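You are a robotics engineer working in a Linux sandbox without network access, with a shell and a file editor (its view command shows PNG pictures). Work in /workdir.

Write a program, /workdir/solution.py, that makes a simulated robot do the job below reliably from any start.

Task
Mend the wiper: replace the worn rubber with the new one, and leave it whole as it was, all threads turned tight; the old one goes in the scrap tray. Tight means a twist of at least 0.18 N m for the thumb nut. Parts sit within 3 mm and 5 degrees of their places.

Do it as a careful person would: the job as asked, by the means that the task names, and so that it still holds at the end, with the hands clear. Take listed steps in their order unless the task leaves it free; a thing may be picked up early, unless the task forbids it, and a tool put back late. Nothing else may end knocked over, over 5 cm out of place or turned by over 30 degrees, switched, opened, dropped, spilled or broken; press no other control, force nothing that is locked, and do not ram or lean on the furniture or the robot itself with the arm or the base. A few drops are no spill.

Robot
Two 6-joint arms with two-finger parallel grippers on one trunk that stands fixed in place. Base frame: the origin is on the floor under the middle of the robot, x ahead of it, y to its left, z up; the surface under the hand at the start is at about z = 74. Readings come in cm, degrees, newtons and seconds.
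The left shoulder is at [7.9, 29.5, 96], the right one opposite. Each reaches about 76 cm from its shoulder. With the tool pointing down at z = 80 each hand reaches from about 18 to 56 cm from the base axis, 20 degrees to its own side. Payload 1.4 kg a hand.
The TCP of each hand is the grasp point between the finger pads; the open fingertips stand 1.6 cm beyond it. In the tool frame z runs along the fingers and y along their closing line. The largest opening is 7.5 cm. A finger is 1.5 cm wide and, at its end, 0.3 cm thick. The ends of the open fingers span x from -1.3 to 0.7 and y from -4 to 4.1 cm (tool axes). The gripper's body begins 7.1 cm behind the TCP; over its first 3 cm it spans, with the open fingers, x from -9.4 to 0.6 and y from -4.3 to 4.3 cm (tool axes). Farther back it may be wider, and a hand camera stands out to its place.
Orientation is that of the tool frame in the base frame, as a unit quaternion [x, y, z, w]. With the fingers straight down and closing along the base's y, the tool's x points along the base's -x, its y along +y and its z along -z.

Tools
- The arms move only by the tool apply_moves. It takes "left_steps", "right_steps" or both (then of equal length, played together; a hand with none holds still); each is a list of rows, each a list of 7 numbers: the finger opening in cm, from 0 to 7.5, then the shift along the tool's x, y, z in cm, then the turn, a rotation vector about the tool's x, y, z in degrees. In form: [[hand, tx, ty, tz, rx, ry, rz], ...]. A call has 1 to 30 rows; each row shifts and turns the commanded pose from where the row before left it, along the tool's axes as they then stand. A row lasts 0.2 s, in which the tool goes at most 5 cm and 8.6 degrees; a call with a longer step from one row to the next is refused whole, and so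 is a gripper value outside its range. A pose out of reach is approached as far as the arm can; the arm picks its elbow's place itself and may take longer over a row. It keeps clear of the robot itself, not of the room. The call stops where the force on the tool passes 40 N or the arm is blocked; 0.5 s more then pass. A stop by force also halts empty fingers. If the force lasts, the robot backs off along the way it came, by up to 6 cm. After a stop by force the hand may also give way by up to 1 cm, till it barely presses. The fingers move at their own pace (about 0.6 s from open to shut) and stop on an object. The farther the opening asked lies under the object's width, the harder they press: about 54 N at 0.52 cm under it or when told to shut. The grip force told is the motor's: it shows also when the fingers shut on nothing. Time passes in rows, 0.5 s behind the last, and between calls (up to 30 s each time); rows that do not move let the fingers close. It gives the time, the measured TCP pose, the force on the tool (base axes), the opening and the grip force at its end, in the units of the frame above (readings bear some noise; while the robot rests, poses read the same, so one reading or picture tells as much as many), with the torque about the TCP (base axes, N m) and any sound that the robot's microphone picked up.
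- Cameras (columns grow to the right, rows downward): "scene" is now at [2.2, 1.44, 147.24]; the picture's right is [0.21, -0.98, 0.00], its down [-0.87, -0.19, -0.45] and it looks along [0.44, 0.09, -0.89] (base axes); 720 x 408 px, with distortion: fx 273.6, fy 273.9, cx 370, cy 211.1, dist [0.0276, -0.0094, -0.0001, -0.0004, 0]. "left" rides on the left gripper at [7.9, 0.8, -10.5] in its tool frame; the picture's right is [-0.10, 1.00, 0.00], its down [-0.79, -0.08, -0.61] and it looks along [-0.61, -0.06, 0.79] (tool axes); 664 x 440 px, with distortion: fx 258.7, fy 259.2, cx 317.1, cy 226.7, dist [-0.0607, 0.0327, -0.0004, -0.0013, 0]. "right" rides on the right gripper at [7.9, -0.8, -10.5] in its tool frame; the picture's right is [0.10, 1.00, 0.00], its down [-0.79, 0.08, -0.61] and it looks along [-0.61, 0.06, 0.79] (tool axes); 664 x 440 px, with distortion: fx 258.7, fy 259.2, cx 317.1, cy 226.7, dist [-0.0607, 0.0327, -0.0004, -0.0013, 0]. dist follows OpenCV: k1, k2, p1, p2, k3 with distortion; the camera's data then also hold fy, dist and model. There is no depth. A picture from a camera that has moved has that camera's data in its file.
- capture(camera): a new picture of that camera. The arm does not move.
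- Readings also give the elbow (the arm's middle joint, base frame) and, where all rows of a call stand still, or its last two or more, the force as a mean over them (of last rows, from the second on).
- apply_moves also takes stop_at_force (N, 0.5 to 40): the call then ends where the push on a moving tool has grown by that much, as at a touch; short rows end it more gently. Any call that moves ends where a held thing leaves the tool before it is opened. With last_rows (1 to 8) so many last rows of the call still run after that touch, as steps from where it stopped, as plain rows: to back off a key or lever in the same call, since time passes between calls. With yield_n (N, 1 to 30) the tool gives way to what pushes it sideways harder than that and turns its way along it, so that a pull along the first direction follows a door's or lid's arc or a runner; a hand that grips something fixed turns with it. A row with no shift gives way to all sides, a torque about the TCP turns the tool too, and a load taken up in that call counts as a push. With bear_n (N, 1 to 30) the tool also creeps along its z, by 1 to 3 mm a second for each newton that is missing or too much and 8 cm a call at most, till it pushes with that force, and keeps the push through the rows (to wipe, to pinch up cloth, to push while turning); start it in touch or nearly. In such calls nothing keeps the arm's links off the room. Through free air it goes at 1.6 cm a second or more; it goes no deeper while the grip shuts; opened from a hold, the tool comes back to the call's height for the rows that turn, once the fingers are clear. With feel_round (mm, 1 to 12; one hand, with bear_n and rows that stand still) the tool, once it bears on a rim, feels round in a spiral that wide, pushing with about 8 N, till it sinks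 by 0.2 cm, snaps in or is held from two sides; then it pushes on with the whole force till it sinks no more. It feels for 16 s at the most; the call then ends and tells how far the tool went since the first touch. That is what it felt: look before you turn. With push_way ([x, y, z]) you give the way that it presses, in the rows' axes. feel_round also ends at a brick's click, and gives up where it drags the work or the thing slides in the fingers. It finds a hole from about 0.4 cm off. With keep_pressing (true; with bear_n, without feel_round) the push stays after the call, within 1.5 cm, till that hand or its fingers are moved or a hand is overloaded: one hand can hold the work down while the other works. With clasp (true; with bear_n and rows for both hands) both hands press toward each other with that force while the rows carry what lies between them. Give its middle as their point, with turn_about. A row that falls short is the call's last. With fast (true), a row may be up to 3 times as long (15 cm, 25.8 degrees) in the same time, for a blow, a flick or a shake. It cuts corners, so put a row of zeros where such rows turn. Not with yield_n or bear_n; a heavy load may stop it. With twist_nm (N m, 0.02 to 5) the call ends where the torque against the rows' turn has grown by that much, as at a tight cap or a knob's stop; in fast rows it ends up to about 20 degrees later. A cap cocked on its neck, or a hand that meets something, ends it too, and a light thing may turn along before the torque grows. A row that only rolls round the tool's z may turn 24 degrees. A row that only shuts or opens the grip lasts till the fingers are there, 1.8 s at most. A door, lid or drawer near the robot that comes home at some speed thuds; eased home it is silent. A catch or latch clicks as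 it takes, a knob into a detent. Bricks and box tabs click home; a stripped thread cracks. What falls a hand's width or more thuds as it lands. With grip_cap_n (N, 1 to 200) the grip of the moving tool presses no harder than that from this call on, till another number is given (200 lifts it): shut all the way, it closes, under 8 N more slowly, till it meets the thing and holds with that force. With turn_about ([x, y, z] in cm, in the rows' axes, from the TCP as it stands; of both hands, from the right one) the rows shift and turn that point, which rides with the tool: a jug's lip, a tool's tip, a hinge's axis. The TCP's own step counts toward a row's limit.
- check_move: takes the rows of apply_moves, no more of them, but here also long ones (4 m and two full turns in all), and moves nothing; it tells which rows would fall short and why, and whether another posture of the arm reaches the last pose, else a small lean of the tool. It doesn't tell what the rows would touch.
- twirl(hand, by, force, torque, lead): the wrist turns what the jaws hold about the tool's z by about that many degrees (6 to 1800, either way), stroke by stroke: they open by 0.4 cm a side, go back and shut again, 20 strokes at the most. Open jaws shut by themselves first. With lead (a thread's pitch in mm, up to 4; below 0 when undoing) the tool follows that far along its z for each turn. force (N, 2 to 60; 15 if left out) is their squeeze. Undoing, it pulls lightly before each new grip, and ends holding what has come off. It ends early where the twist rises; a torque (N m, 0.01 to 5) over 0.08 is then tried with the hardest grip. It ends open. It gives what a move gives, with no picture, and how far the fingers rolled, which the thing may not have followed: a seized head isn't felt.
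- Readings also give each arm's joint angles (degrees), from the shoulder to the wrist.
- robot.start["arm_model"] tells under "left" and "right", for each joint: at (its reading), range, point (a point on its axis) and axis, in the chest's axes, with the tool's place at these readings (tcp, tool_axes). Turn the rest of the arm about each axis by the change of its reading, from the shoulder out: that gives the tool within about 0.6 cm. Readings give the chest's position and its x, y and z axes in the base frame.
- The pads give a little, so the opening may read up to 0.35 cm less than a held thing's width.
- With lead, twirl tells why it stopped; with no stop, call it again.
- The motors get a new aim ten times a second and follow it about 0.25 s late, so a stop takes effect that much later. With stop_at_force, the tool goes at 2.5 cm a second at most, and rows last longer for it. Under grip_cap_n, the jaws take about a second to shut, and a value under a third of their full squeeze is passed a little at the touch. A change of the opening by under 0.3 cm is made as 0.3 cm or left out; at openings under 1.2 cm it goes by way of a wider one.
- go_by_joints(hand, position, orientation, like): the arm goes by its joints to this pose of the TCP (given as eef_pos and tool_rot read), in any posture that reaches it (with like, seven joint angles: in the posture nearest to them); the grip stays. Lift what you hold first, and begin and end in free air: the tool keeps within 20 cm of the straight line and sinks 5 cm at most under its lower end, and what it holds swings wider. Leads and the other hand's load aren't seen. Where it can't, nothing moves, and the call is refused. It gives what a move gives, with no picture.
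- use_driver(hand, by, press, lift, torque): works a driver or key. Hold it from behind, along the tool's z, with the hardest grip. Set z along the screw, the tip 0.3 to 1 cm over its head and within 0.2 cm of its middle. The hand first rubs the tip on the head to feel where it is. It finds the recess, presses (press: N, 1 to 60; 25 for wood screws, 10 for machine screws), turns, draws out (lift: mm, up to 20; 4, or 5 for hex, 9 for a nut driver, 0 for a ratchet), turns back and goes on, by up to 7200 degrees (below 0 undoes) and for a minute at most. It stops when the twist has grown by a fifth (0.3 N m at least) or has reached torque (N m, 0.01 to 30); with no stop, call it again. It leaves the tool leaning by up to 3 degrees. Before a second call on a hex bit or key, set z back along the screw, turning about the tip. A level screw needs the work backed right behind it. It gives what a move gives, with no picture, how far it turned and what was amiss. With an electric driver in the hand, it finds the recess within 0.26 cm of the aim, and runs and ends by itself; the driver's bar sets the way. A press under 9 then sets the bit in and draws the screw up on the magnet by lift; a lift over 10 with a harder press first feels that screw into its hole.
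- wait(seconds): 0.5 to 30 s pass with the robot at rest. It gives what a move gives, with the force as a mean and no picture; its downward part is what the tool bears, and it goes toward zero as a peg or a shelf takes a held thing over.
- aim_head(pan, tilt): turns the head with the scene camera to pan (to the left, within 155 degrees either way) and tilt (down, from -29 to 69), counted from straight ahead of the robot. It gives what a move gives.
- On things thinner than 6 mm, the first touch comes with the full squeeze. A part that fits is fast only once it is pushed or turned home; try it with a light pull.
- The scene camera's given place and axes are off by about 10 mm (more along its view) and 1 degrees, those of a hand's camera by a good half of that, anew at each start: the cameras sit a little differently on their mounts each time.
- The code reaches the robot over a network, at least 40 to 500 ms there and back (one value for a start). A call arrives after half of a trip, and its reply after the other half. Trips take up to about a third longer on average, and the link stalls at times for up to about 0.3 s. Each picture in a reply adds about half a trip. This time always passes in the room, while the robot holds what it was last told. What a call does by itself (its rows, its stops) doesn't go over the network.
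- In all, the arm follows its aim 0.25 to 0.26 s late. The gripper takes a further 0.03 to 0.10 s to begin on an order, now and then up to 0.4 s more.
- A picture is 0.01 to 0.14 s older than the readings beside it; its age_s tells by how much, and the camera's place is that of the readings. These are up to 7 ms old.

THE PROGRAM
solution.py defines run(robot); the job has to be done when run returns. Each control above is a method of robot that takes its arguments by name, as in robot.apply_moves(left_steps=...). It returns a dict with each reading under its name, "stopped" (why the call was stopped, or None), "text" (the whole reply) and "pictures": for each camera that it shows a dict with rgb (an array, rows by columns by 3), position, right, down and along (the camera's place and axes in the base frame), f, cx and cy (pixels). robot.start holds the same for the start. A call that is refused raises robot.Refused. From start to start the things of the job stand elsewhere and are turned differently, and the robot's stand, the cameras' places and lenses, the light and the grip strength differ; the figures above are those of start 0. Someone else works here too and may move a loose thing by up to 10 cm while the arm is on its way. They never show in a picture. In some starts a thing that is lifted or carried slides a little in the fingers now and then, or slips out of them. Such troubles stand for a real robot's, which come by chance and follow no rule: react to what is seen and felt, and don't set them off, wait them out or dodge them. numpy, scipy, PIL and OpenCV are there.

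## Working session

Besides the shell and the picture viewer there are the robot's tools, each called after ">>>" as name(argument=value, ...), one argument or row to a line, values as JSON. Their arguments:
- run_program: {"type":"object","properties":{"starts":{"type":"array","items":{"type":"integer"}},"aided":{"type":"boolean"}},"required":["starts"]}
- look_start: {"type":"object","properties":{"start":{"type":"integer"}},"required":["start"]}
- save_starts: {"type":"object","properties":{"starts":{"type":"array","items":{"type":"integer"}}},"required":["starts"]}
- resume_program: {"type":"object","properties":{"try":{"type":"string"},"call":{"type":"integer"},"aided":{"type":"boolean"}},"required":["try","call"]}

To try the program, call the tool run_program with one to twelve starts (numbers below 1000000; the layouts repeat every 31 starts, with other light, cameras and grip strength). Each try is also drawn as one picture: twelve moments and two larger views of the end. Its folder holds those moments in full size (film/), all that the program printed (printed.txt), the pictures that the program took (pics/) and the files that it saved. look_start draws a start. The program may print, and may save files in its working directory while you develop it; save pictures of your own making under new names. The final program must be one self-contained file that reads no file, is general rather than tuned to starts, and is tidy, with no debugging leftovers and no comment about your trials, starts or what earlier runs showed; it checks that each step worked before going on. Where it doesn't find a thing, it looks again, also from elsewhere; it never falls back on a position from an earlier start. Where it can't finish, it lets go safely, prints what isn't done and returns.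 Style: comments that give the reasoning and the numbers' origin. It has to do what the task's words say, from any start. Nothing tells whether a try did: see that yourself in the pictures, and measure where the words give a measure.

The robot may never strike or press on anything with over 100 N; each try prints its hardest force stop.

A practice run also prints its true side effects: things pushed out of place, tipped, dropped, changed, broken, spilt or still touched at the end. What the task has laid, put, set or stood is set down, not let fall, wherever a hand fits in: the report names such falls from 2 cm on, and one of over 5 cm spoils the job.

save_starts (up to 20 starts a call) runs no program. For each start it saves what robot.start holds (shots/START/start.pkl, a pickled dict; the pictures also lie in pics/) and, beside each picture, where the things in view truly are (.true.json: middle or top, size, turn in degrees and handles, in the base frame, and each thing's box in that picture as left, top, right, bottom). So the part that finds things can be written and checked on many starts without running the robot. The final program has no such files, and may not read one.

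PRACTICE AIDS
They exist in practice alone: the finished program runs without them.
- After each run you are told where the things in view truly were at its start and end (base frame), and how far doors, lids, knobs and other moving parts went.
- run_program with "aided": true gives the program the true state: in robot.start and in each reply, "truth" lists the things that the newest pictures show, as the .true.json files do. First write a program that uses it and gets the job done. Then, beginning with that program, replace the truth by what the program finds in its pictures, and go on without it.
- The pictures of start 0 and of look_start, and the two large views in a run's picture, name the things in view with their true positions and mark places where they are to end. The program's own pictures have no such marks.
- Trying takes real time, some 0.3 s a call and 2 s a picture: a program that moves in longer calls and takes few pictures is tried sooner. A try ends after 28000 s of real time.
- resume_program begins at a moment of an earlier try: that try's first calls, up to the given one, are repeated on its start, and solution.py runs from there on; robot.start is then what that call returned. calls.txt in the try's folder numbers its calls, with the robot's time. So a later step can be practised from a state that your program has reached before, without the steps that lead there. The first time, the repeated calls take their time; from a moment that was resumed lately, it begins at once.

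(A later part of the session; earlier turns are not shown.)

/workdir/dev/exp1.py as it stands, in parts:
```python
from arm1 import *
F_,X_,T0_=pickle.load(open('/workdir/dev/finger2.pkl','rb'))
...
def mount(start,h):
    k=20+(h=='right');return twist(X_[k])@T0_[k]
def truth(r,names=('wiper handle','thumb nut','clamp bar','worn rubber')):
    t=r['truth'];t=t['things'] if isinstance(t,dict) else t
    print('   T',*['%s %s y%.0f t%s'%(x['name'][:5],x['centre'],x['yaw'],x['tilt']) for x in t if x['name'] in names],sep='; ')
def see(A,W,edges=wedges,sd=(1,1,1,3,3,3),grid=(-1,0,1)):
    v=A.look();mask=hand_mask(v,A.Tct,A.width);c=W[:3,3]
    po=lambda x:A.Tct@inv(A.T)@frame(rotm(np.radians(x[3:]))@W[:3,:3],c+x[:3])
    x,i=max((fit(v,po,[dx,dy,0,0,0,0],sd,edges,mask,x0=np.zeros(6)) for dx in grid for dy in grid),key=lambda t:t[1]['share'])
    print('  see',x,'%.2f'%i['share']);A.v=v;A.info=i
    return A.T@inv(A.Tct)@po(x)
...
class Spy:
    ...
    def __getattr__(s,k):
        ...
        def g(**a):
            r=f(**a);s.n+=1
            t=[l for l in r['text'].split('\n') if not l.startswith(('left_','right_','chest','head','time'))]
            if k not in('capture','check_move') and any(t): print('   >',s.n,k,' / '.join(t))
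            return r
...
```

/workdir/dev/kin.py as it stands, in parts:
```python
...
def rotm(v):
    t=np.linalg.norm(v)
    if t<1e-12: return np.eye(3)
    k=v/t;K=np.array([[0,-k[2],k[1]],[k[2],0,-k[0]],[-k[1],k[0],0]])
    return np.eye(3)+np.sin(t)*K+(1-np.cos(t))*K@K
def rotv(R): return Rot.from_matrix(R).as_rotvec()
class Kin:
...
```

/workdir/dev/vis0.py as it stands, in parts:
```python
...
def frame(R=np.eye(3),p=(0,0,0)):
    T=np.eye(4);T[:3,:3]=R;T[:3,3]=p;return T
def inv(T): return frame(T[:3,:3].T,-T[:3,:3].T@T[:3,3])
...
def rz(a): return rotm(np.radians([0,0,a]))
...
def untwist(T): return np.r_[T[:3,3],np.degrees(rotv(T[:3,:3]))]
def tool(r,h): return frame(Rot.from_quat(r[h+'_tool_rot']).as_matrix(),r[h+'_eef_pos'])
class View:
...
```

```bash
cd /workdir; cat > dev/arm2.py <<'E'
from vis1 import *
from kin import *
import itertools,pickle
np.set_printoptions(suppress=True,linewidth=200,precision=2)
MID=np.array([0,-.17,-.2,0,0,-.08]);STICK=np.array([.5,1.55,1.05,1.,.8,.75]);SLIDE=np.array([.36,1.3,.75,.8,.6,.58])
GAIN=np.array([.55,.9,.85,.7,.55,.55]);JERK=np.array([.04,.15,.2,.08,.04,.04])
SUBSETS=[np.array(s,bool) for s in itertools.product((0,1),repeat=6) if any(s)]
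def down(p,yaw,pitch=0): return frame(rz(yaw)@np.diag([-1.,1,-1])@rotm(np.radians([0,pitch,0])),p)
def gap(A,B): return np.r_[B[:3,3]-A[:3,3],np.degrees(rotv(B[:3,:3]@A[:3,:3].T))]
def shifted(A,g): return frame(rotm(np.radians(g[3:]))@A[:3,:3],A[:3,3]+g[:3])
def up(T,dz): return frame(p=[0,0,dz])@T
def between(A,B,step,turn):
    g=gap(A,B);n=int(max(1,np.ceil(np.linalg.norm(g[:3])/step),np.ceil(np.linalg.norm(g[3:])/turn)))
    return [shifted(A,g*t) for t in np.arange(1,n+1)/n]
class Arm:
    def __init__(s,robot,h):
        s.robot=robot;s.h=h;s.K=Kin(robot.start,h);s.log=[];s.cmd=tool(robot.start,h);s.take(robot.start);s.grip=7.5
        s.thr=np.array([STICK,STICK])*.95;s.known=False
    def take(s,r):
        s.r=r;h=s.h;q=np.array(r[h+'_joint angles'])[J];T=tool(r,h);a,A,Jm=s.K.fk(q,True)
        w=np.array([100]*3+[15]*3)
        s.q=q+np.linalg.lstsq(np.vstack([Jm*w[:,None],np.eye(6)*25]),np.r_[gap(frame(A,a),T)*w,np.zeros(6)],rcond=None)[0]
        s.T=frame(s.K.fk(s.q)[1],T[:3,3]);s.Jm=Jm;s.width=r[h+'_gripper_width']
        s.F=np.array(r.get(h+'_mean force',r[h+'_force']));s.M=np.array(r[h+'_moment'])
        return r
    def fk(s,q): p,R=s.K.fk(q);return frame(R,p)
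    def ik(s,T,q=None): return s.K.ik(T[:3,3],T[:3,:3],s.q if q is None else q)
    def lag(s): return s.ik(s.cmd)-s.q-MID
    def play(s,Ts,**k):
        for i in range(0,len(Ts),30):
            rows=[]
            for T in Ts[i:i+30]: rows.append([float(s.grip),*map(float,untwist(inv(s.cmd)@T))]);s.cmd=T
            r=s.take(s.robot.apply_moves(**{s.h+'_steps':rows},**k))
            if r['stopped']: s.cmd=s.T;s.known=False;break
        return r
    def anchor(s,T):
        s.take(s.robot.go_by_joints(hand=s.h,position=T[:3,3].tolist(),orientation=Rot.from_matrix(T[:3,:3]).as_quat().tolist()));s.cmd=T;s.known=True
    def move(s,T,step=3,**k): return s.play(between(s.cmd,T,step,7.5),**k)
    def follow(s,Ts,rest=True,**k):
        """path with the friction fed forward"""
        Q=[s.q]
        for T in Ts: Q.append(s.ik(T,Q[-1]))
        Q=np.array(Q);at=Q[0].copy();lead=np.zeros(6);out=[]
        for q in Q[1:]:
            go=np.abs(q-at)>JERK;lead=np.where(go,np.sign(q-at),lead);at=np.where(go,q,at)
            out.append(s.fk(at+MID+lead*SLIDE))
        if rest: out+=[out[-1],s.fk(Q[-1]+MID)]
        return s.play(out,fast=True,**k)
    def glide(s,T,step=.4,turn=3,**k): return s.follow(between(s.T,T,step,turn),**k)
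    def jaws(s,w,n=1,**k): s.grip=w;return s.play([s.cmd]*n,**k)
    def relax(s): return s.play([s.fk(s.q+MID)],fast=True)
    def settle(s,T,tol=(.05,.05,.15,1,1,1),at=(0,0,0),tries=25,verbose=False):
        tol=np.array(tol,float);O=frame(p=at)
        for it in range(tries):
            e=gap(s.T@O,T@O)/tol
            if verbose: print('   ',it,e*tol)
            if np.abs(e).max()<1: return it
            Jm=s.Jm.copy();Jm[:3]+=np.cross(Jm[3:].T*np.pi/180,s.T[:3,:3]@O[:3,3]).T;Jm/=tol[:,None]
            lev=(Jm**2).sum(0);best=None
            for m in SUBSETS:
                A=Jm[:,m];d=np.zeros(6);d[m]=np.linalg.solve(A.T@A+np.diag(.01*lev[m]),A.T@e)
                c=((e-Jm@d)**2).sum()+(lev*(JERK**2+(.1*d)**2))[m].sum()
                if best is None or c<best[0]:best=c,d
            d=best[1];sg=np.sign(d);k=(sg>0).astype(int);j=np.arange(6);q=s.q
            a=sg*(s.thr[k,j]+np.minimum(np.abs(d),1)*(.85/GAIN-1)+np.abs(d))
            s.play([s.fk(q+MID+a)]*2+[s.fk(q+MID+d)],fast=True)
            s.log.append((q,d,a,s.q-q))
            if verbose: print('          d',d,'a',a,'moved',s.q-q)
            m=(s.q-q)*sg;miss=np.clip((.85*np.abs(d)-m)/GAIN,-.5,.5)
            miss=np.where(m<.25*np.abs(d),np.maximum(miss,.2*STICK),miss)
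            s.thr[k,j]=np.where(sg!=0,np.clip(s.thr[k,j]+.6*miss,.2*STICK,2.2*STICK),s.thr[k,j])
        return tries
    def look(s):
        s.last=s.robot.capture(camera=s.h);return View(s.last['pictures'][s.h])
    def show(s,tag=''):
        print(tag,s.r['time_s'],'p',s.T[:3,3],'lag',s.lag(),'F',s.F,s.M,'w',s.width,s.r[s.h+'_finger_force'])
E
sed -i 's/from arm1 import/from arm2 import/' dev/exp1.py
sed -i "s/not l.startswith(('left_','right_','chest','head','time'))\]/not l.startswith(('left_','right_','chest','head','time','left joints','right joints'))]/" dev/exp1.py
cat > solution.py <<'E'
import sys; sys.path.insert(0,'/workdir/dev')
from exp1 import *
def run(robot):
    robot=Spy(robot)
    L=Arm(robot,'left');R=Arm(robot,'right');R.Tct=mount(robot.start,'right')
    L.anchor(down([28,30,93],0));R.anchor(down([28,-30,93],0));W=frame(rz(-90),[37.7,-1.1,74])
    R.grip=4.8;Y0=40;Y1=220
    R.move(W@down([6,0,9],140));W=see(R,W);W=see(R,W,grid=(0,))
    z=4.3
    for k in range(6):
        R.move(W@down([6,0,7],140));R.move(W@down([6,0,7],Y0))
        R.glide(W@down([6,0,z+1],Y0));print('glide err',gap(R.T,W@down([6,0,z+1],Y0)));W=see(R,W,grid=(0,))
        T=W@down([6,0,z],Y0);R.glide(T);print('glide err',gap(R.T,T),R.settle(T,tol=(.07,.07,.1,.7,.7,2),verbose=k==0))
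        R.jaws(0,grip_cap_n=25);R.show('shut')
        for a in range(4):
            R.follow([W@down([6,0,z+.025*(a+t)],Y0+45*(a+t)) for t in np.linspace(0,1,9)[1:]],rest=False);R.show(' turn')
        R.relax();R.jaws(4.8);W=see(R,W,grid=(0,));print(untwist(inv(W)@R.T)[:3]);truth(R.last)
        R.move(up(R.cmd,2));z+=.1
E
```

```text
(no output)
```

>>> run_program(
  starts=[10],
  aided=true,
)

```text
start 10: the program ran to its end; ended at 166 s after 110 calls; force stops 0; side effects: none; picture: runs/014_start10/film.png
truly, at the start (base frame, cm): wiper handle middle [40.7, -1.1, 75.8], turned -90.0 degrees; new rubber middle [51.9, -28.2, 75.0], turned -125.0 degrees; clamp bar middle [37.7, -1.1, 76.0], turned -90.0 degrees; thumb nut middle [37.7, 4.9, 77.2], turned -90.0 degrees; thumb nut middle [37.7, -7.1, 77.2], turned -90.0 degrees; worn rubber middle [36.7, -1.1, 75.0], turned -90.0 degrees; scrap top [53.3, 24.6, 74.4], turned -79.0 degrees; spare rubber board middle [52.0, -22.3, 74.3], turned -94.0 degrees; scrap tray middle [53.3, 24.6, 75.1], turned -79.0 degrees
truly, at the end (base frame, cm): wiper handle middle [41.1, -1.1, 75.8], turned -88.0 degrees; new rubber middle [51.9, -28.2, 75.0], turned -125.0 degrees; clamp bar middle [38.1, -1.2, 76.0], turned -88.0 degrees; thumb nut middle [37.9, 4.8, 77.2], turned -88.0 degrees; thumb nut middle [38.3, -7.2, 77.5], turned -99.0 degrees; worn rubber middle [37.2, -1.2, 75.0], turned -88.0 degrees; scrap top [53.3, 24.6, 74.4], turned -79.0 degrees; spare rubber board middle [52.0, -22.3, 74.3], turned -94.0 degrees; scrap tray middle [53.3, 24.6, 75.1], turned -79.0 degrees; wiper leaflet middle [78.5, 2.5, 87.3], turned -90.0 degrees
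7.68 -7.69 78.67] lag [ 0.6  -1.61  1.4  -2.04  0.11 -1.91] F [1.6 1.8 0.8] [ 0.06 -0.19 -0.07] w 2.49 26.1
 turn 107.7 p [37.72 -7.86 78.49] lag [ 0.59 -1.95  1.56 -2.18  1.04 -1.91] F [ 1.2  0.8 -0.2] [ 0.15 -0.09 -0.03] w 2.49 26.4
  see [-0.34 -0.51 -0.37 -1.73 -1.25  1.2 ] 0.76
[6.04 0.12 4.7 ]
   T; wiper [40.9, -1.1, 75.8] y-89 t0; clamp [37.9, -1.2, 76.0] y-89 t0; thumb [37.8, 4.8, 77.2] y-89 t0; thumb [38.0, -7.2, 77.4] y-94 t0; worn  [37.0, -1.2, 75.0] y-89 t0
glide err [-0.25  0.11 -0.07  0.08 -0.3  -0.76]
  see [ 0.33  0.5   0.38  1.01  1.38 -1.51] 0.66
glide err [-0.08  0.27 -0.13  0.35 -0.06 -0.7 ] 5
shut 127.9 p [37.96 -7.52 78.82] lag [0.04 0.02 0.02 0.   0.17 0.19] F [-1.45 -0.37 -0.24] [-0.01  0.02 -0.02] w 2.5 21.3
 turn 130.1 p [37.66 -7.48 78.91] lag [ 0.52  1.41 -0.77  0.11  0.26 -1.68] F [-2.1 -1.4 -0.2] [-0.09  0.06 -0.01] w 2.5 20.8
 turn 132.3 p [37.6  -7.69 78.89] lag [ 0.67  1.22 -0.47 -0.23  0.18 -1.48] F [-5.3 -2.6  0.6] [-0.04 -0.1  -0.06] w 2.5 20.7
 turn 134.5 p [37.86 -7.9  78.84] lag [ 0.95 -1.72  1.49 -2.13 -0.1  -1.33] F [ 2.4  1.4 -0.3] [-0.03 -0.05 -0.01] w 2.5 21.0
 turn 136.7 p [38.   -7.99 78.68] lag [ 0.99 -1.86  1.35 -1.66 -0.43 -1.44] F [ 3.1  1.4 -0.8] [ 0.06 -0.12  0.  ] w 2.5 21.2
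  see [-0.06 -0.56 -0.32 -0.86 -1.48  1.93] 0.77
[6.19 0.21 4.85]
   T; wiper [41.0, -1.1, 75.8] y-89 t0; clamp [38.0, -1.2, 76.0] y-89 t0; thumb [37.9, 4.8, 77.2] y-89 t0; thumb [38.2, -7.2, 77.5] y83 t0; worn  [37.1, -1.2, 75.0] y-89 t0
glide err [-0.08  0.17  0.14  0.5  -0.52 -0.57]
  see [ 0.23  0.5   0.43 -0.06  1.61 -1.43] 0.62
glide err [-0.16  0.19 -0.02  0.19  0.19 -0.87] 3
shut 154.4 p [38.24 -7.56 79.16] lag [ 0.01 -0.02  0.24 -0.26 -0.15  0.05] F [-2.13 -0.59 -0.17] [-0.02  0.   -0.06] w 2.5 20.6
 turn 156.6 p [37.97 -7.49 79.27] lag [ 0.67  1.28 -0.43 -0.17  0.43 -1.4 ] F [-4.7 -1.6  1. ] [-0.01 -0.06 -0.06] w 2.5 21.3
 turn 158.8 p [37.86 -7.66 79.26] lag [ 0.7   1.26 -0.42 -0.34  0.24 -1.49] F [-4.  -1.8  0.7] [-0.01 -0.07 -0.06] w 2.5 21.2
 turn 161.0 p [38.   -7.79 79.19] lag [ 0.76 -1.73  1.58 -2.28 -0.13 -1.53] F [3.  1.1 0.3] [ 0.03 -0.07 -0.03] w 2.5 21.0
 turn 163.4 p [38.07 -7.92 79.03] lag [ 0.8  -1.68  1.13 -1.67 -0.34 -1.58] F [2.  2.  0.3] [ 0.05 -0.14  0.  ] w 2.5 21.1
  see [-0.23 -0.53 -0.39 -0.26 -2.1   2.  ] 0.80
[6.11 0.2  5.12]
   T; wiper [41.1, -1.1, 75.8] y-88 t0; clamp [38.1, -1.2, 76.0] y-88 t0; thumb [37.9, 4.8, 77.2] y-88 t0; thumb [38.3, -7.2, 77.5] y-99 t0; worn  [37.2, -1.2, 75.0] y-88 t0
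```

```bash
cd /workdir; d=$(ls -d runs/* | tail -1); cut -c1-230 $d/printed.txt | head -64; grep ' T;' $d/printed.txt
```

```text
  see [-0.55 -0.34 -0.19  0.92  1.39 -2.03] 0.95
  see [ 0.13 -0.11  0.09 -0.17  0.15 -1.16] 0.93
glide err [-0.09 -0.03 -0.24  0.16  0.03 -0.67]
  see [ 0.56 -0.01  0.05 -0.91  0.91 -0.66] 0.72
    0 [ 0.03  0.01 -0.13 -0.06  0.07 -0.44]
          d [0.13 0.   0.   0.   0.34 0.51] a [0.67 0.   0.   0.   1.29 1.51] moved [ 0.09 -0.01  0.04 -0.13  0.47  0.42]
    1 [-0.06  0.04 -0.08  0.32  0.38 -0.12]
glide err [ 0.03  0.01 -0.13 -0.06  0.07 -0.44] 1
shut 15.7 p [37.72 -7.61 78.37] lag [ 0.11 -0.02  0.06  0.04 -0.13  0.11] F [-1.52 -0.82 -0.29] [ 0.02 -0.07 -0.01] w 2.48 26.2
 turn 17.9 p [37.5  -7.4  78.47] lag [ 0.36  1.64 -1.    0.68 -0.24 -2.02] F [-4.2 -3.9  1.4] [ 0.16 -0.07 -0.05] w 2.48 26.7
 turn 20.0 p [37.36 -7.49 78.47] lag [ 0.39  1.59 -1.14  0.62 -0.22 -1.89] F [-3.8 -2.5  0.7] [ 0.1  -0.06 -0.05] w 2.48 26.4
 turn 22.2 p [37.48 -7.58 78.43] lag [ 0.48 -1.59  1.39 -1.71 -0.35 -1.94] F [ 2.5  1.9 -0.1] [-0.02 -0.15 -0.04] w 2.48 26.3
 turn 24.4 p [37.46 -7.78 78.25] lag [ 0.56 -1.45  0.66 -0.92 -0.41 -1.95] F [2.5 1.3 0.1] [ 0.08 -0.07 -0.08] w 2.48 26.3
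  see [-0.34 -0.33 -0.43 -0.94 -0.91  1.92] 0.71
[6.03 0.1  4.59]
   T; wiper [40.8, -1.1, 75.8] y-90 t0; clamp [37.8, -1.1, 76.0] y-90 t0; thumb [37.8, 4.9, 77.2] y-90 t0; thumb [37.8, -7.1, 77.3] y89 t0; worn  [36.8, -1.1, 75.0] y-90 t0
glide err [-0.17 -0.14 -0.31 -0.07  0.08 -0.42]
  see [ 0.41  0.48  0.45  1.4   0.23 -0.87] 0.80
glide err [-0.05  0.03 -0.19  0.33  0.03 -0.52] 9
shut 49.3 p [37.76 -7.44 78.38] lag [ 0.02  0.1  -0.06  0.01  0.02 -0.01] F [0.28 0.06 0.1 ] [-0.04  0.05  0.  ] w 2.5 26.6
 turn 51.5 p [37.52 -7.39 78.44] lag [ 0.39  1.24 -0.6   0.08 -0.26 -1.82] F [-2.8 -2.6  0.4] [ 0.03  0.   -0.04] w 2.49 26.2
 turn 53.7 p [37.39 -7.57 78.44] lag [ 0.55  1.27 -0.6  -0.01 -0.12 -1.78] F [-4.3 -2.1  0.6] [ 0.03 -0.08 -0.01] w 2.49 25.8
 turn 55.9 p [37.53 -7.7  78.41] lag [ 0.67 -1.72  1.32 -1.95 -0.33 -1.75] F [ 3.2  1.7 -1.3] [ 0.02 -0.05 -0.04] w 2.49 26.2
 turn 58.1 p [37.67 -7.88 78.23] lag [ 0.72 -1.86  1.1  -1.5   0.45 -1.8 ] F [ 0.6  1.6 -0.9] [ 0.08 -0.12 -0.06] w 2.49 26.5
  see [-0.24 -0.59 -0.47 -1.83 -0.62  1.41] 0.72
[6.14 0.17 4.52]
   T; wiper [40.8, -1.1, 75.8] y-90 t0; clamp [37.8, -1.1, 76.0] y-90 t0; thumb [37.8, 4.9, 77.2] y-90 t0; thumb [37.9, -7.1, 77.3] y-92 t0; worn  [36.9, -1.1, 75.0] y-90 t0
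glide err [ 0.06  0.04  0.03  0.11 -0.21 -0.63]
  see [ 0.38  0.47  0.49  1.98  0.98 -1.15] 0.80
glide err [ 0.07  0.22 -0.08  0.43  0.03 -0.45] 2
shut 74.8 p [37.96 -7.63 78.53] lag [ 0.07  0.01 -0.05  0.08 -0.02  0.04] F [-0.27  0.13 -0.22] [ 0.03  0.01 -0.02] w 2.5 21.5
 turn 77.0 p [37.76 -7.46 78.64] lag [ 0.45  1.51 -0.86  0.42  0.03 -1.71] F [-4.  -1.4 -0.3] [-0.05 -0.04 -0.02] w 2.5 21.0
 turn 79.2 p [37.63 -7.53 78.66] lag [ 0.54  1.47 -0.63  0.09  0.24 -1.77] F [-3.8 -2.   0.1] [ 0.   -0.09 -0.06] w 2.5 20.5
 turn 81.3 p [37.65 -7.64 78.59] lag [ 0.59 -1.62  1.42 -2.03  0.13 -1.94] F [ 2.3  2.6 -0.1] [-0.01 -0.12 -0.03] w 2.5 21.4
 turn 83.5 p [37.65 -7.83 78.43] lag [ 0.63 -1.55  0.91 -1.52  1.21 -1.78] F [ 1.7  1.4 -0.9] [ 0.09 -0.06 -0.07] w 2.5 21.6
  see [-0.29 -0.54 -0.37 -1.6  -1.29  1.  ] 0.70
[6.01 0.08 4.64]
   T; wiper [40.9, -1.1, 75.8] y-89 t0; clamp [37.9, -1.2, 76.0] y-89 t0; thumb [37.8, 4.8, 77.2] y-89 t0; thumb [37.9, -7.2, 77.4] y87 t0; worn  [36.9, -1.2, 75.0] y-89 t0
glide err [-0.21  0.1  -0.06  0.09 -0.07 -0.6 ]
  see [ 0.31  0.51  0.35  1.55  1.13 -0.81] 0.72
glide err [ 0.05  0.19 -0.05  0.32 -0.01 -0.39] 1
shut 99.0 p [37.98 -7.62 78.62] lag [ 0.04  0.02  0.06 -0.09 -0.01 -0.02] F [-2.3  -0.79 -0.15] [ 0.02 -0.02 -0.01] w 2.5 25.8
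 turn 101.2 p [37.78 -7.5  78.71] lag [ 0.43  1.41 -0.68  0.21 -0.05 -1.75] F [-4.1 -2.2  0.5] [-0.14  0.01 -0.05] w 2.49 26.2
 turn 103.4 p [37.66 -7.57 78.73] lag [ 0.51  1.23 -0.25 -0.31  0.14 -1.7 ] F [-4.1 -1.9  1.3] [-0.02 -0.15 -0.07] w 2.49 26.1
 turn 105.5 p [37.68 -7.69 78.67] lag [ 0.6  -1.61  1.4  -2.04  0.11 -1.91] F [1.6 1.8 0.8] [ 0.06 -0.19 -0.07] w 2.49 26.1
 turn 107.7 p [37.72 -7.86 78.49] lag [ 0.59 -1.95  1.56 -2.18  1.04 -1.91] F [ 1.2  0.8 -0.2] [ 0.15 -0.09 -0.03] w 2.49 26.4
  see [-0.34 -0.51 -0.37 -1.73 -1.25  1.2 ] 0.76
[6.04 0.12 4.7 ]
   T; wiper [40.9, -1.1, 75.8] y-89 t0; clamp [37.9, -1.2, 76.0] y-89 t0; thumb [37.8, 4.8, 77.2] y-89 t0; thumb [38.0, -7.2, 77.4] y-94 t0; worn  [37.0, -1.2, 75.0] y-89 t0
glide err [-0.25  0.11 -0.07  0.08 -0.3  -0.76]
  see [ 0.33  0.5   0.38  1.01  1.38 -1.51] 0.66
glide err [-0.08  0.27 -0.13  0.35 -0.06 -0.7 ] 5
shut 127.9 p [37.96 -7.52 78.82] lag [0.04 0.02 0.02 0.   0.17 0.19] F [-1.45 -0.37 -0.24] [-0.01  0.02 -0.02] w 2.5 21.3
 turn 130.1 p [37.66 -7.48 78.91] lag [ 0.52  1.41 -0.77  0.11  0.26 -1.68] F [-2.1 -1.4 -0.2] [-0.09  0.06 -0.01] w 2.5 20.8
 turn 132.3 p [37.6  -7.69 78.89] lag [ 0.67  1.22 -0.47 -0.23  0.18 -1.48] F [-5.3 -2.6  0.6] [-0.04 -0.1  -0.06] w 2.5 20.7
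 turn 134.5 p [37.86 -7.9  78.84] lag [ 0.95 -1.72  1.49 -2.13 -0.1  -1.33] F [ 2.4  1.4 -0.3] [-0.03 -0.05 -0.01] w 2.5 21.0
 turn 136.7 p [38.   -7.99 78.68] lag [ 0.99 -1.86  1.35 -1.66 -0.43 -1.44] F [ 3.1  1.4 -0.8] [ 0.06 -0.12  0.  ] w 2.5 21.2
  see [-0.06 -0.56 -0.32 -0.86 -1.48  1.93] 0.77
[6.19 0.21 4.85]
   T; wiper [41.0, -1.1, 75.8] y-89 t0; clamp [38.0, -1.2, 76.0] y-89 t0; thumb [37.9, 4.8, 77.2] y-89 t0; thumb [38.2, -7.2, 77.5] y83 t0; worn  [37.1, -1.2, 75.0] y-89 t0
glide err [-0.08  0.17  0.14  0.5  -0.52 -0.57]
  see [ 0.23  0.5   0.43 -0.06  1.61 -1.43] 0.62
glide err [-0.16  0.19 -0.02  0.19  0.19 -0.87] 3
shut 154.4 p [38.24 -7.56 79.16] lag [ 0.01 -0.02  0.24 -0.26 -0.15  0.05] F [-2.13 -0.59 -0.17] [-0.02  0.   -0.06] w 2.5 20.6
   T; wiper [40.8, -1.1, 75.8] y-90 t0; clamp [37.8, -1.1, 76.0] y-90 t0; thumb [37.8, 4.9, 77.2] y-90 t0; thumb [37.8, -7.1, 77.3] y89 t0; worn  [36.8, -1.1, 75.0] y-90 t0
   T; wiper [40.8, -1.1, 75.8] y-90 t0; clamp [37.8, -1.1, 76.0] y-90 t0; thumb [37.8, 4.9, 77.2] y-90 t0; thumb [37.9, -7.1, 77.3] y-92 t0; worn  [36.9, -1.1, 75.0] y-90 t0
   T; wiper [40.9, -1.1, 75.8] y-89 t0; clamp [37.9, -1.2, 76.0] y-89 t0; thumb [37.8, 4.8, 77.2] y-89 t0; thumb [37.9, -7.2, 77.4] y87 t0; worn  [36.9, -1.2, 75.0] y-89 t0
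   T; wiper [40.9, -1.1, 75.8] y-89 t0; clamp [37.9, -1.2, 76.0] y-89 t0; thumb [37.8, 4.8, 77.2] y-89 t0; thumb [38.0, -7.2, 77.4] y-94 t0; worn  [37.0, -1.2, 75.0] y-89 t0
   T; wiper [41.0, -1.1, 75.8] y-89 t0; clamp [38.0, -1.2, 76.0] y-89 t0; thumb [37.9, 4.8, 77.2] y-89 t0; thumb [38.2, -7.2, 77.5] y83 t0; worn  [37.1, -1.2, 75.0] y-89 t0
   T; wiper [41.1, -1.1, 75.8] y-88 t0; clamp [38.1, -1.2, 76.0] y-88 t0; thumb [37.9, 4.8, 77.2] y-88 t0; thumb [38.3, -7.2, 77.5] y-99 t0; worn  [37.2, -1.2, 75.0] y-88 t0
```

```bash
cd /workdir; python3 - <<'E'
import json,glob
for s in range(31):
    t={}
    for f in glob.glob(f'shots/{s}/pics/*.true.json'):
        j=json.load(open(f));j=j['things'] if isinstance(j,dict) else j
        for x in j:t[x['name']]=x
    print(s,*['%s %s %d'%(n[:5],t[n]['centre'][:2],t[n]['yaw']) for n in('clamp bar','new rubber','spare rubber board','scrap tray') if n in t],sep=' | ')
E
cat > solution.py <<'E'
import sys; sys.path.insert(0,'/workdir/dev')
from exp1 import *
def things(r):
    t=r['truth'];return t['things'] if isinstance(t,dict) else t
def run(robot):
    robot=Spy(robot)
    L=Arm(robot,'left');R=Arm(robot,'right')
    L.anchor(down([28,30,93],0));R.anchor(down([28,-30,93],0))
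    b=[x for x in things(robot.capture(camera='scene')) if x['name']=='clamp bar'][0];W=frame(rz(b['yaw']),[*b['centre'][:2],74]);out=[]
    for A,s in((R,-1),(L,1)):
        A.grip=6
        for u,z,roll,pitch in[(6,12,0,0),(6,7,0,0),(6,7,-55,0),(6,7,-110,0),(6,7,-55,0),(6,7,0,0),(6,7,55,0),(6,7,110,0),(6,7,55,0),(0,8,55,0),(0,8,0,0),(0,8,-55,0),(0,14,-55,20),(0,14,0,20),(0,14,55,20),(0,10,55,-15),(0,10,0,-15),(0,10,-55,-15)]:
            p=ap(W,[-s*u,0,z]);az=np.degrees(np.arctan2(p[1]-30*s,p[0]-6))
            A.move(down(p,az+roll,pitch));A.play([A.cmd]*2);A.look();out.append((A.h,A.r,A.last,A.q,A.lag()))
        A.move(up(A.cmd,6));A.move(down([28,s*30,93],0))
    pickle.dump((robot.start,W,out),open('log.pkl','wb'))
E
```

```text
0 | clamp [45.0, 6.4] -35 | new r [50.8, -11.7] -27 | spare [54.5, -17.5] -90 | scrap [54.4, 27.3] -87
1 | clamp [45.3, 5.3] -80 | new r [50.3, -21.5] -43 | spare [54.5, -25.0] -89 | scrap [53.6, 27.9] -95
2 | clamp [45.1, 1.0] -126 | new r [50.8, -28.1] -131 | spare [53.0, -24.0] -92 | scrap [53.3, 23.3] -78
3 | clamp [39.3, -11.1] -52 | new r [50.1, -38.6] 51 | spare [52.3, -33.4] -90 | scrap [51.4, 15.1] -90
4 | clamp [40.2, -2.4] -123 | new r [50.3, -29.3] -85 | spare [54.5, -32.5] -90 | scrap [51.8, 19.4] -87
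5 | clamp [35.2, -2.1] -57 | new r [51.2, -34.7] 122 | spare [50.4, -30.8] -88 | scrap [54.2, 21.6] -103
6 | clamp [40.5, -10.5] -111 | new r [47.4, -31.6] -6 | spare [57.8, -34.9] -92 | scrap [58.7, 14.1] -84
7 | clamp [38.4, 2.2] -116 | new r [48.2, -29.7] 23 | spare [53.3, -29.8] -111 | scrap [51.3, 21.2] -88
8 | clamp [39.1, 4.7] -72 | new r [55.9, -20.7] -113 | spare [52.0, -22.1] -85 | scrap [53.1, 31.1] -84
9 | clamp [38.4, -13.6] -121 | new r [51.0, -32.0] 178 | spare [53.1, -38.0] -91 | scrap [53.5, 13.0] -81
10 | clamp [37.7, -1.1] -90 | new r [51.9, -28.2] -125 | spare [52.0, -22.3] -94 | scrap [53.3, 24.6] -79
11 | clamp [45.7, 1.2] -65 | new r [61.4, -28.2] -32 | spare [58.2, -27.7] -72 | scrap [56.1, 27.5] -81
12 | clamp [46.4, -5.1] -70 | new r [55.7, -26.3] -177 | spare [57.7, -26.7] -92 | scrap [56.2, 23.5] -115
13 | clamp [50.6, -7.1] -59 | new r [55.9, -23.7] -177 | spare [54.5, -27.5] -90 | scrap [52.9, 24.5] -109
14 | clamp [46.2, 12.3] -108 | new r [64.1, -14.4] -117 | spare [56.2, -19.8] -98 | scrap [56.1, 31.0] -92
15 | clamp [40.9, -9.4] -46 | new r [53.9, -39.3] 133 | spare [51.2, -34.3] -78 | scrap [54.0, 14.8] -88
16 | clamp [36.4, -7.3] -85 | new r [60.0, -29.5] 74 | spare [54.0, -33.2] -90 | scrap [53.7, 14.9] -86
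17 | clamp [37.3, -3.5] -85 | new r [51.1, -27.5] -1 | spare [50.9, -25.9] -91 | scrap [53.9, 19.9] -96
18 | clamp [46.0, 6.1] -154 | new r [57.8, -22.2] -28 | spare [61.7, -29.0] -84 | scrap [62.6, 24.4] -96
19 | clamp [40.1, -0.1] -123 | new r [46.1, -21.2] 7 | spare [53.1, -24.9] -95 | scrap [51.8, 25.0] -110
20 | clamp [38.4, -2.0] -102 | new r [51.4, -33.2] -86 | spare [54.4, -28.7] -90 | scrap [54.0, 25.4] -100
21 | clamp [54.6, 7.4] -119 | new r [45.3, -18.5] -7 | spare [54.1, -21.3] -86 | scrap [52.9, 32.3] -93
22 | clamp [43.0, -1.1] -130 | new r [51.8, -27.0] -171 | spare [53.0, -24.9] -83 | scrap [51.7, 24.9] -97
23 | clamp [44.7, -2.2] -38 | new r [56.9, -23.8] 1 | spare [58.3, -24.4] -74 | scrap [58.6, 24.4] -72
24 | clamp [49.1, 10.4] -80 | new r [50.8, -17.9] -102 | spare [53.8, -18.6] -91 | scrap [52.0, 34.7] -100
25 | clamp [47.7, -7.6] -124 | new r [53.0, -34.7] 60 | scrap [63.5, 15.1] -79
26 | clamp [46.6, -0.7] -50 | new r [52.4, -27.2] -64 | spare [52.5, -23.8] -80 | scrap [53.0, 25.2] -83
27 | clamp [49.3, 5.2] -67 | new r [48.9, -16.9] 30 | spare [58.0, -22.9] -93 | scrap [57.0, 25.6] -90
28 | clamp [34.6, -2.7] -88 | new r [50.5, -27.7] -135 | spare [51.0, -31.0] -118 | scrap [52.9, 19.1] -98
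29 | clamp [49.9, 11.4] -114 | new r [60.9, -21.1] -47 | spare [64.4, -20.0] -90 | scrap [64.4, 32.4] -86
30 | clamp [51.3, 13.3] -132 | new r [54.5, -14.7] -56 | spare [51.8, -15.5] -100 | scrap [54.1, 35.1] -84
```

>>> run_program(
  starts=[10,28,17,20,41],
  aided=true,
)

```text
start 10: the program ran to its end; ended at 101 s after 115 calls; force stops 0; side effects: none; picture: runs/015_start10/film.png
truly, at the start (base frame, cm): wiper handle middle [40.7, -1.1, 75.8], turned -90.0 degrees; new rubber middle [51.9, -28.2, 75.0], turned -125.0 degrees; clamp bar middle [37.7, -1.1, 76.0], turned -90.0 degrees; thumb nut middle [37.7, 4.9, 77.2], turned -90.0 degrees; thumb nut middle [37.7, -7.1, 77.2], turned -90.0 degrees; worn rubber middle [36.7, -1.1, 75.0], turned -90.0 degrees; scrap top [53.3, 24.6, 74.4], turned -79.0 degrees; spare rubber board middle [52.0, -22.3, 74.3], turned -94.0 degrees; scrap tray middle [53.3, 24.6, 75.1], turned -79.0 degrees
truly, at the end (base frame, cm): wiper handle middle [40.7, -1.1, 75.8], turned -90.0 degrees; new rubber middle [51.9, -28.2, 75.0], turned -125.0 degrees; clamp bar middle [37.7, -1.1, 76.0], turned -90.0 degrees; thumb nut middle [37.7, 4.9, 77.2], turned -90.0 degrees; thumb nut middle [37.7, -7.1, 77.2], turned -90.0 degrees; worn rubber middle [36.7, -1.1, 75.0], turned -90.0 degrees; scrap top [53.3, 24.6, 74.4], turned -79.0 degrees; scrap tray middle [53.3, 24.6, 75.1], turned -79.0 degrees; spare rubber board middle [52.0, -22.3, 74.3], turned -94.0 degrees; wiper leaflet middle [78.5, 2.5, 87.3], turned -90.0 degrees
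short by 1.1 cm and 0.0 degrees)
   > 60 apply_moves left hand out of reach, approached as far as the arm can: row 8 (row 8: the arm would meet the other arm; short by 2.0 cm and 3.0 degrees)
   > 63 apply_moves left hand out of reach, approached as far as the arm can: row 1 (row 1: the arm would meet the other arm; short by 1.9 cm and 0.0 degrees)
   > 66 apply_moves left hand out of reach, approached as far as the arm can: row 1 (row 1: the arm would meet the other arm; short by 0.1 cm and 7.0 degrees)
   > 69 apply_moves left hand out of reach, approached as far as the arm can: row 1 (row 1: the arm would meet the other arm; short by 0.1 cm and 7.0 degrees)
   > 78 apply_moves left hand out of reach, approached as far as the arm can: row 2 (row 2: joint 6 at its end (1 is at the shoulder); short by 0.1 cm and 4.0 degrees)
   > 81 apply_moves left hand out of reach, approached as far as the arm can: row 1 (row 1: joint 6 at its end (1 is at the shoulder); short by 0.1 cm and 7.0 degrees)
   > 90 apply_moves left hand out of reach, approached as far as the arm can: row 2 (row 2: the arm would meet the other arm; short by 0.1 cm and 7.0 degrees)
   > 93 apply_moves left hand out of reach, approached as far as the arm can: row 1 (row 1: the arm would meet the other arm; short by 0.1 cm and 7.0 degrees)
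   > 96 apply_moves left hand out of reach, approached as far as the arm can: row 3 (row 3: joint 4 at its end (1 is at the shoulder); short by 0.9 cm and 3.0 degrees) / the right forearm leant on something, up to 4 N
   > 99 apply_moves left hand out of reach, approached as far as the arm can: row 2 (row 2: the arm would meet the other arm; short by 0.0 cm and 3.0 degrees)
   > 102 apply_moves left hand out of reach, approached as far as the arm can: row 1 (row 1: the arm would meet the other arm; short by 0.0 cm and 7.0 degrees)
   > 105 apply_moves left hand out of reach, approached as far as the arm can: row 4 (row 4: the arm would meet the other arm; short by 0.6 cm and 5.0 degrees)
   > 111 apply_moves left hand out of reach, approached as far as the arm can: row 3 (row 3: the arm would meet the other arm; short by 0.0 cm and 4.0 degrees)
   > 114 apply_moves left hand out of reach, approached as far as the arm can: row 1 (row 1: the arm would meet the other arm; short by 1.4 cm and 0.0 degrees)
   > 115 apply_moves left hand out of reach, approached as far as the arm can: row 1 (row 1: the arm would meet the other arm; short by 2.3 cm and 7.0 degrees)

start 28: the program ran to its end; ended at 104 s after 115 calls; force stops 0; side effects: none; picture: runs/015_start28/film.png
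truly, at the start (base frame, cm): wiper handle middle [37.6, -2.6, 75.8], turned -88.0 degrees; new rubber middle [50.5, -27.7, 75.0], turned -135.0 degrees; clamp bar middle [34.6, -2.7, 76.0], turned -88.0 degrees; thumb nut middle [34.3, 3.3, 77.2], turned -88.0 degrees; thumb nut middle [34.8, -8.7, 77.2], turned -88.0 degrees; worn rubber middle [33.6, -2.7, 75.0], turned -88.0 degrees; scrap top [52.9, 19.1, 74.4], turned -98.0 degrees; spare rubber board middle [51.0, -31.0, 74.3], turned -118.0 degrees; scrap tray middle [52.9, 19.1, 75.1], turned -98.0 degrees
truly, at the end (base frame, cm): wiper handle middle [37.6, -2.6, 75.8], turned -88.0 degrees; new rubber middle [50.5, -27.7, 75.0], turned -135.0 degrees; clamp bar middle [34.6, -2.7, 76.0], turned -88.0 degrees; thumb nut middle [34.3, 3.3, 77.2], turned -88.0 degrees; thumb nut middle [34.8, -8.7, 77.2], turned -88.0 degrees; worn rubber middle [33.6, -2.7, 75.0], turned -88.0 degrees; scrap top [52.9, 19.1, 74.4], turned -98.0 degrees; scrap tray middle [52.9, 19.1, 75.1], turned -98.0 degrees; spare rubber board middle [51.0, -31.0, 74.3], turned -118.0 degrees; wiper leaflet middle [78.5, -7.5, 87.3], turned -90.0 degrees
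int 6 at its end (1 is at the shoulder); short by 0.1 cm and 7.0 degrees)
   > 59 apply_moves right hand out of reach, approached as far as the arm can: row 3 (row 3: joint 6 at its end (1 is at the shoulder); short by 1.1 cm and 0.0 degrees)
   > 60 apply_moves left hand out of reach, approached as far as the arm can: row 9 (row 9: the arm would meet the other arm; short by 1.7 cm and 3.0 degrees)
   > 63 apply_moves left hand out of reach, approached as far as the arm can: row 1 (row 1: the arm would meet the other arm; short by 2.5 cm and 0.0 degrees)
   > 66 apply_moves left hand out of reach, approached as far as the arm can: row 1 (row 1: the arm would meet the other arm; short by 0.1 cm and 7.0 degrees)
   > 69 apply_moves left hand out of reach, approached as far as the arm can: row 1 (row 1: the arm would meet the other arm; short by 0.1 cm and 7.0 degrees)
   > 78 apply_moves left hand out of reach, approached as far as the arm can: row 3 (row 3: joint 6 at its end (1 is at the shoulder); short by 0.1 cm and 7.0 degrees)
   > 81 apply_moves left hand out of reach, approached as far as the arm can: row 1 (row 1: joint 6 at its end (1 is at the shoulder); short by 0.1 cm and 7.0 degrees)
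   > 90 apply_moves left hand out of reach, approached as far as the arm can: row 7 (row 7: the arm would meet the other arm; short by 0.1 cm and 7.0 degrees)
   > 93 apply_moves left hand out of reach, approached as far as the arm can: row 1 (row 1: the arm would meet the other arm; short by 0.0 cm and 7.0 degrees)
   > 96 apply_moves left hand out of reach, approached as far as the arm can: row 2 (row 2: joint 4 at its end (1 is at the shoulder); short by 1.2 cm and 4.0 degrees)
   > 99 apply_moves left hand out of reach, approached as far as the arm can: row 8 (row 8: the arm would meet the other arm; short by 0.0 cm and 6.0 degrees)
   > 102 apply_moves left hand out of reach, approached as far as the arm can: row 1 (row 1: the arm would meet the other arm; short by 0.0 cm and 7.0 degrees)
   > 105 apply_moves left hand out of reach, approached as far as the arm can: row 4 (row 4: the arm would meet the other arm; short by 0.8 cm and 7.0 degrees)
   > 114 apply_moves left hand out of reach, approached as far as the arm can: row 2 (row 2: the arm would meet the other arm; short by 2.1 cm and 0.0 degrees)
   > 115 apply_moves left hand out of reach, approached as far as the arm can: row 1 (row 1: the arm would meet the other arm; short by 1.3 cm and 4.0 degrees)

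start 17: the program ran to its end; ended at 115 s after 115 calls; force stops 0; side effects: none; picture: runs/015_start17/film.png
truly, at the start (base frame, cm): wiper handle middle [40.3, -3.2, 75.8], turned -85.0 degrees; new rubber middle [51.1, -27.5, 75.0], turned -1.0 degrees; clamp bar middle [37.3, -3.5, 76.0], turned -85.0 degrees; thumb nut middle [36.8, 2.5, 77.2], turned -85.0 degrees; thumb nut middle [37.8, -9.4, 77.2], turned -85.0 degrees; worn rubber middle [36.4, -3.5, 75.0], turned -85.0 degrees; scrap top [53.9, 19.9, 74.4], turned -96.0 degrees; spare rubber board middle [50.9, -25.9, 74.3], turned -91.0 degrees; scrap tray middle [53.9, 19.9, 75.1], turned -96.0 degrees
truly, at the end (base frame, cm): wiper handle middle [40.3, -3.2, 75.8], turned -85.0 degrees; new rubber middle [51.1, -27.5, 75.0], turned -1.0 degrees; clamp bar middle [37.3, -3.5, 76.0], turned -85.0 degrees; thumb nut middle [36.8, 2.5, 77.2], turned -85.0 degrees; thumb nut middle [37.8, -9.4, 77.2], turned -85.0 degrees; worn rubber middle [36.4, -3.5, 75.0], turned -85.0 degrees; scrap top [53.9, 19.9, 74.4], turned -96.0 degrees; spare rubber board middle [50.9, -25.9, 74.3], turned -91.0 degrees; scrap tray middle [53.9, 19.9, 75.1], turned -96.0 degrees
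   > 43 apply_moves right hand out of reach, approached as far as the arm can: row 1 (row 1: joint 4 at its end (1 is at the shoulder); short by 0.1 cm and 5.0 degrees)
   > 46 apply_moves right hand out of reach, approached as far as the arm can: row 1 (row 1: joint 4 at its end (1 is at the shoulder); short by 0.1 cm and 5.0 degrees)
   > 55 apply_moves right hand out of reach, approached as far as the arm can: row 2 (row 2: joint 6 at its end (1 is at the shoulder); short by 0.1 cm and 3.0 degrees)
   > 59 apply_moves right hand out of reach, approached as far as the arm can: row 4 (row 4: joint 6 at its end (1 is at the shoulder); short by 1.1 cm and 0.0 degrees)
   > 60 apply_moves left hand out of reach, approached as far as the arm can: row 10 (row 10: the arm would meet the other arm; short by 2.3 cm and 3.0 degrees)
   > 66 apply_moves left hand out of reach, approached as far as the arm can: row 1 (row 1: the arm would meet the other arm; short by 0.0 cm and 4.0 degrees)
   > 69 apply_moves left hand out of reach, approached as far as the arm can: row 1 (row 1: the arm would meet the other arm; short by 0.0 cm and 7.0 degrees)
   > 78 apply_moves left hand out of reach, approached as far as the arm can: row 3 (row 3: joint 6 at its end (1 is at the shoulder); short by 0.1 cm and 6.0 degrees)
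   > 81 apply_moves left hand out of reach, approached as far as the arm can: row 1 (row 1: joint 6 at its end (1 is at the shoulder); short by 0.1 cm and 7.0 degrees)
   > 90 apply_moves left hand out of reach, approached as far as the arm can: row 8 (row 8: the arm would meet the other arm; short by 0.0 cm and 7.0 degrees)
   > 93 apply_moves left hand out of reach, approached as far as the arm can: row 1 (row 1: the arm would meet the other arm; short by 0.1 cm and 7.0 degrees)
   > 96 apply_moves left hand out of reach, approached as far as the arm can: row 2 (row 2: joint 4 at its end (1 is at the shoulder); short by 1.8 cm and 6.0 degrees)
   > 102 apply_moves left hand out of reach, approached as far as the arm can: row 8 (row 8: joint 6 at its end (1 is at the shoulder); short by 0.1 cm and 4.0 degrees)
   > 105 apply_moves left hand out of reach, approached as far as the arm can: row 1 (row 1: joint 6 at its end (1 is at the shoulder); short by 0.5 cm and 4.0 degrees)
   > 115 apply_moves left hand out of reach, approached as far as the arm can: row 8 (row 8: the arm would meet the robot's body; short by 0.6 cm and 2.0 degrees)

start 20: the program ran to its end; ended at 130 s after 115 calls; force stops 0; side effects: none; picture: runs/015_start20/film.png
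truly, at the start (base frame, cm): wiper handle middle [41.4, -2.6, 75.8], turned -102.0 degrees; new rubber middle [51.4, -33.2, 75.0], turned -86.0 degrees; clamp bar middle [38.4, -2.0, 76.0], turned -102.0 degrees; thumb nut middle [39.7, 3.9, 77.2], turned -102.0 degrees; thumb nut middle [37.2, -7.9, 77.2], turned -102.0 degrees; worn rubber middle [37.5, -1.8, 75.0], turned -102.0 degrees; scrap top [54.0, 25.4, 74.4], turned -100.0 degrees; scrap tray middle [54.0, 25.4, 75.1], turned -100.0 degrees; spare rubber board middle [54.4, -28.7, 74.3], turned -90.0 degrees
truly, at the end (base frame, cm): wiper handle middle [41.4, -2.6, 75.8], turned -102.0 degrees; new rubber middle [51.4, -33.2, 75.0], turned -86.0 degrees; clamp bar middle [38.4, -2.0, 76.0], turned -102.0 degrees; thumb nut middle [39.7, 3.9, 77.2], turned -102.0 degrees; thumb nut middle [37.2, -7.9, 77.2], turned -102.0 degrees; worn rubber middle [37.5, -1.8, 75.0], turned -102.0 degrees; scrap top [54.0, 25.4, 74.4], turned -100.0 degrees; scrap tray middle [54.0, 25.4, 75.1], turned -100.0 degrees; spare rubber board middle [54.4, -28.7, 74.3], turned -90.0 degrees; wiper leaflet middle [78.5, -2.5, 87.3], turned -90.0 degrees
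nd 7.0 degrees)
   > 69 apply_moves left hand out of reach, approached as far as the arm can: row 1 (row 1: the arm would meet the other arm; short by 0.0 cm and 7.0 degrees)
   > 75 apply_moves stops so far: 1 / stopped in row 8 (left hand): the arm was blocked (hand on the other arm); the commanded pose is now the measured one
   > 76 apply_moves stops so far: 1
   > 78 apply_moves stops so far: 1
   > 79 apply_moves stops so far: 1
   > 81 apply_moves stops so far: 1
   > 82 apply_moves stops so far: 1
   > 84 apply_moves stops so far: 1
   > 85 apply_moves stops so far: 1
   > 87 apply_moves left hand out of reach, approached as far as the arm can: row 2 (row 2: the arm would meet the other arm; short by 1.7 cm and 2.0 degrees) / stops so far: 1
   > 88 apply_moves stops so far: 1
   > 90 apply_moves left hand out of reach, approached as far as the arm can: row 1 (row 1: the arm would meet the other arm; short by 0.0 cm and 5.0 degrees) / stops so far: 1
   > 91 apply_moves stops so far: 1
   > 93 apply_moves left hand out of reach, approached as far as the arm can: row 1 (row 1: the arm would meet the other arm; short by 0.0 cm and 7.0 degrees) / stops so far: 1
   > 94 apply_moves stops so far: 1
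   > 96 apply_moves left hand out of reach, approached as far as the arm can: row 3 (row 3: joint 4 at its end (1 is at the shoulder); short by 1.3 cm and 4.0 degrees) / stops so far: 1
   > 97 apply_moves stops so far: 1
   > 99 apply_moves left hand out of reach, approached as far as the arm can: row 6 (row 6: the arm would meet the other arm; short by 0.0 cm and 7.0 degrees) / stops so far: 1
   > 100 apply_moves stops so far: 1
   > 102 apply_moves left hand out of reach, approached as far as the arm can: row 1 (row 1: the arm would meet the other arm; short by 0.0 cm and 7.0 degrees) / stops so far: 1
   > 103 apply_moves stops so far: 1
   > 105 apply_moves left hand out of reach, approached as far as the arm can: row 4 (row 4: the arm would meet the other arm; short by 0.8 cm and 7.0 degrees) / stops so far: 1
   > 106 apply_moves stops so far: 1
   > 108 apply_moves the left forearm leant on something, up to 8 N / stops so far: 1
   > 109 apply_moves stops so far: 1
   > 111 apply_moves stops so far: 1
   > 112 apply_moves stops so far: 1
   > 114 apply_moves stops so far: 1
   > 115 apply_moves left hand out of reach, approached as far as the arm can: row 2 (row 2: the arm would meet the other arm; short by 0.3 cm and 1.0 degrees) / stops so far: 1

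start 41: the program ran to its end; ended at 118 s after 115 calls; force stops 0; side effects: none; picture: runs/015_start41/film.png
truly, at the start (base frame, cm): wiper handle middle [40.7, -1.2, 75.8], turned -90.0 degrees; new rubber middle [51.9, -28.2, 75.0], turned -125.0 degrees; clamp bar middle [37.7, -1.1, 76.0], turned -90.0 degrees; thumb nut middle [37.7, 4.9, 77.2], turned -90.0 degrees; thumb nut middle [37.7, -7.1, 77.2], turned -90.0 degrees; worn rubber middle [36.7, -1.1, 75.0], turned -90.0 degrees; scrap top [53.3, 24.6, 74.4], turned -79.0 degrees; spare rubber board middle [51.9, -22.3, 74.3], turned -94.0 degrees; scrap tray middle [53.3, 24.6, 75.1], turned -79.0 degrees
truly, at the end (base frame, cm): wiper handle middle [40.7, -1.2, 75.8], turned -90.0 degrees; new rubber middle [51.9, -28.2, 75.0], turned -125.0 degrees; clamp bar middle [37.7, -1.1, 76.0], turned -90.0 degrees; thumb nut middle [37.7, 4.9, 77.2], turned -90.0 degrees; thumb nut middle [37.7, -7.1, 77.2], turned -90.0 degrees; worn rubber middle [36.7, -1.1, 75.0], turned -90.0 degrees; scrap top [53.3, 24.6, 74.4], turned -79.0 degrees; spare rubber board middle [51.9, -22.3, 74.3], turned -94.0 degrees; scrap tray middle [53.3, 24.6, 75.1], turned -79.0 degrees; wiper leaflet middle [78.5, 2.5, 87.3], turned -90.0 degrees
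ld meet the other arm; short by 0.0 cm and 7.0 degrees)
   > 78 apply_moves left hand out of reach, approached as far as the arm can: row 2 (row 2: joint 6 at its end (1 is at the shoulder); short by 0.1 cm and 3.0 degrees) / stops so far: 1 / stopped in row 3 (left hand): the arm was blocked (hand on the other arm); the commanded pose is now the measured one
   > 79 apply_moves stops so far: 1
   > 81 apply_moves stops so far: 1
   > 82 apply_moves stops so far: 1
   > 84 apply_moves left hand out of reach, approached as far as the arm can: row 8 (row 8: the arm would meet the other arm; short by 0.0 cm and 7.0 degrees) / stops so far: 1
   > 85 apply_moves stops so far: 1
   > 87 apply_moves left hand out of reach, approached as far as the arm can: row 1 (row 1: the arm would meet the other arm; short by 2.0 cm and 2.0 degrees) / stops so far: 1
   > 88 apply_moves stops so far: 1
   > 90 apply_moves left hand out of reach, approached as far as the arm can: row 1 (row 1: the arm would meet the other arm; short by 0.0 cm and 7.0 degrees) / stops so far: 1
   > 91 apply_moves stops so far: 1
   > 93 apply_moves left hand out of reach, approached as far as the arm can: row 1 (row 1: the arm would meet the other arm; short by 0.0 cm and 7.0 degrees) / stops so far: 1
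   > 94 apply_moves stops so far: 1
   > 96 apply_moves stops so far: 1
   > 97 apply_moves stops so far: 1
   > 99 apply_moves left hand out of reach, approached as far as the arm can: row 7 (row 7: the arm would meet the other arm; short by 0.0 cm and 3.0 degrees) / stops so far: 1
   > 100 apply_moves stops so far: 1
   > 102 apply_moves left hand out of reach, approached as far as the arm can: row 1 (row 1: the arm would meet the other arm; short by 0.0 cm and 7.0 degrees) / stops so far: 1
   > 103 apply_moves stops so far: 1
   > 105 apply_moves left hand out of reach, approached as far as the arm can: row 5 (row 5: the arm would meet the other arm; short by 0.8 cm and 7.0 degrees) / stops so far: 1
   > 106 apply_moves stops so far: 1
   > 108 apply_moves stops so far: 1
   > 109 apply_moves the left forearm leant on something, up to 5 N / stops so far: 1
   > 111 apply_moves the left forearm leant on something, up to 15 N / stops so far: 1
   > 112 apply_moves stops so far: 1
   > 114 apply_moves stops so far: 1
   > 115 apply_moves left hand out of reach, approached as far as the arm can: row 1 (row 1: the arm would meet the other arm; short by 2.2 cm and 7.0 degrees) / stops so far: 1
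```

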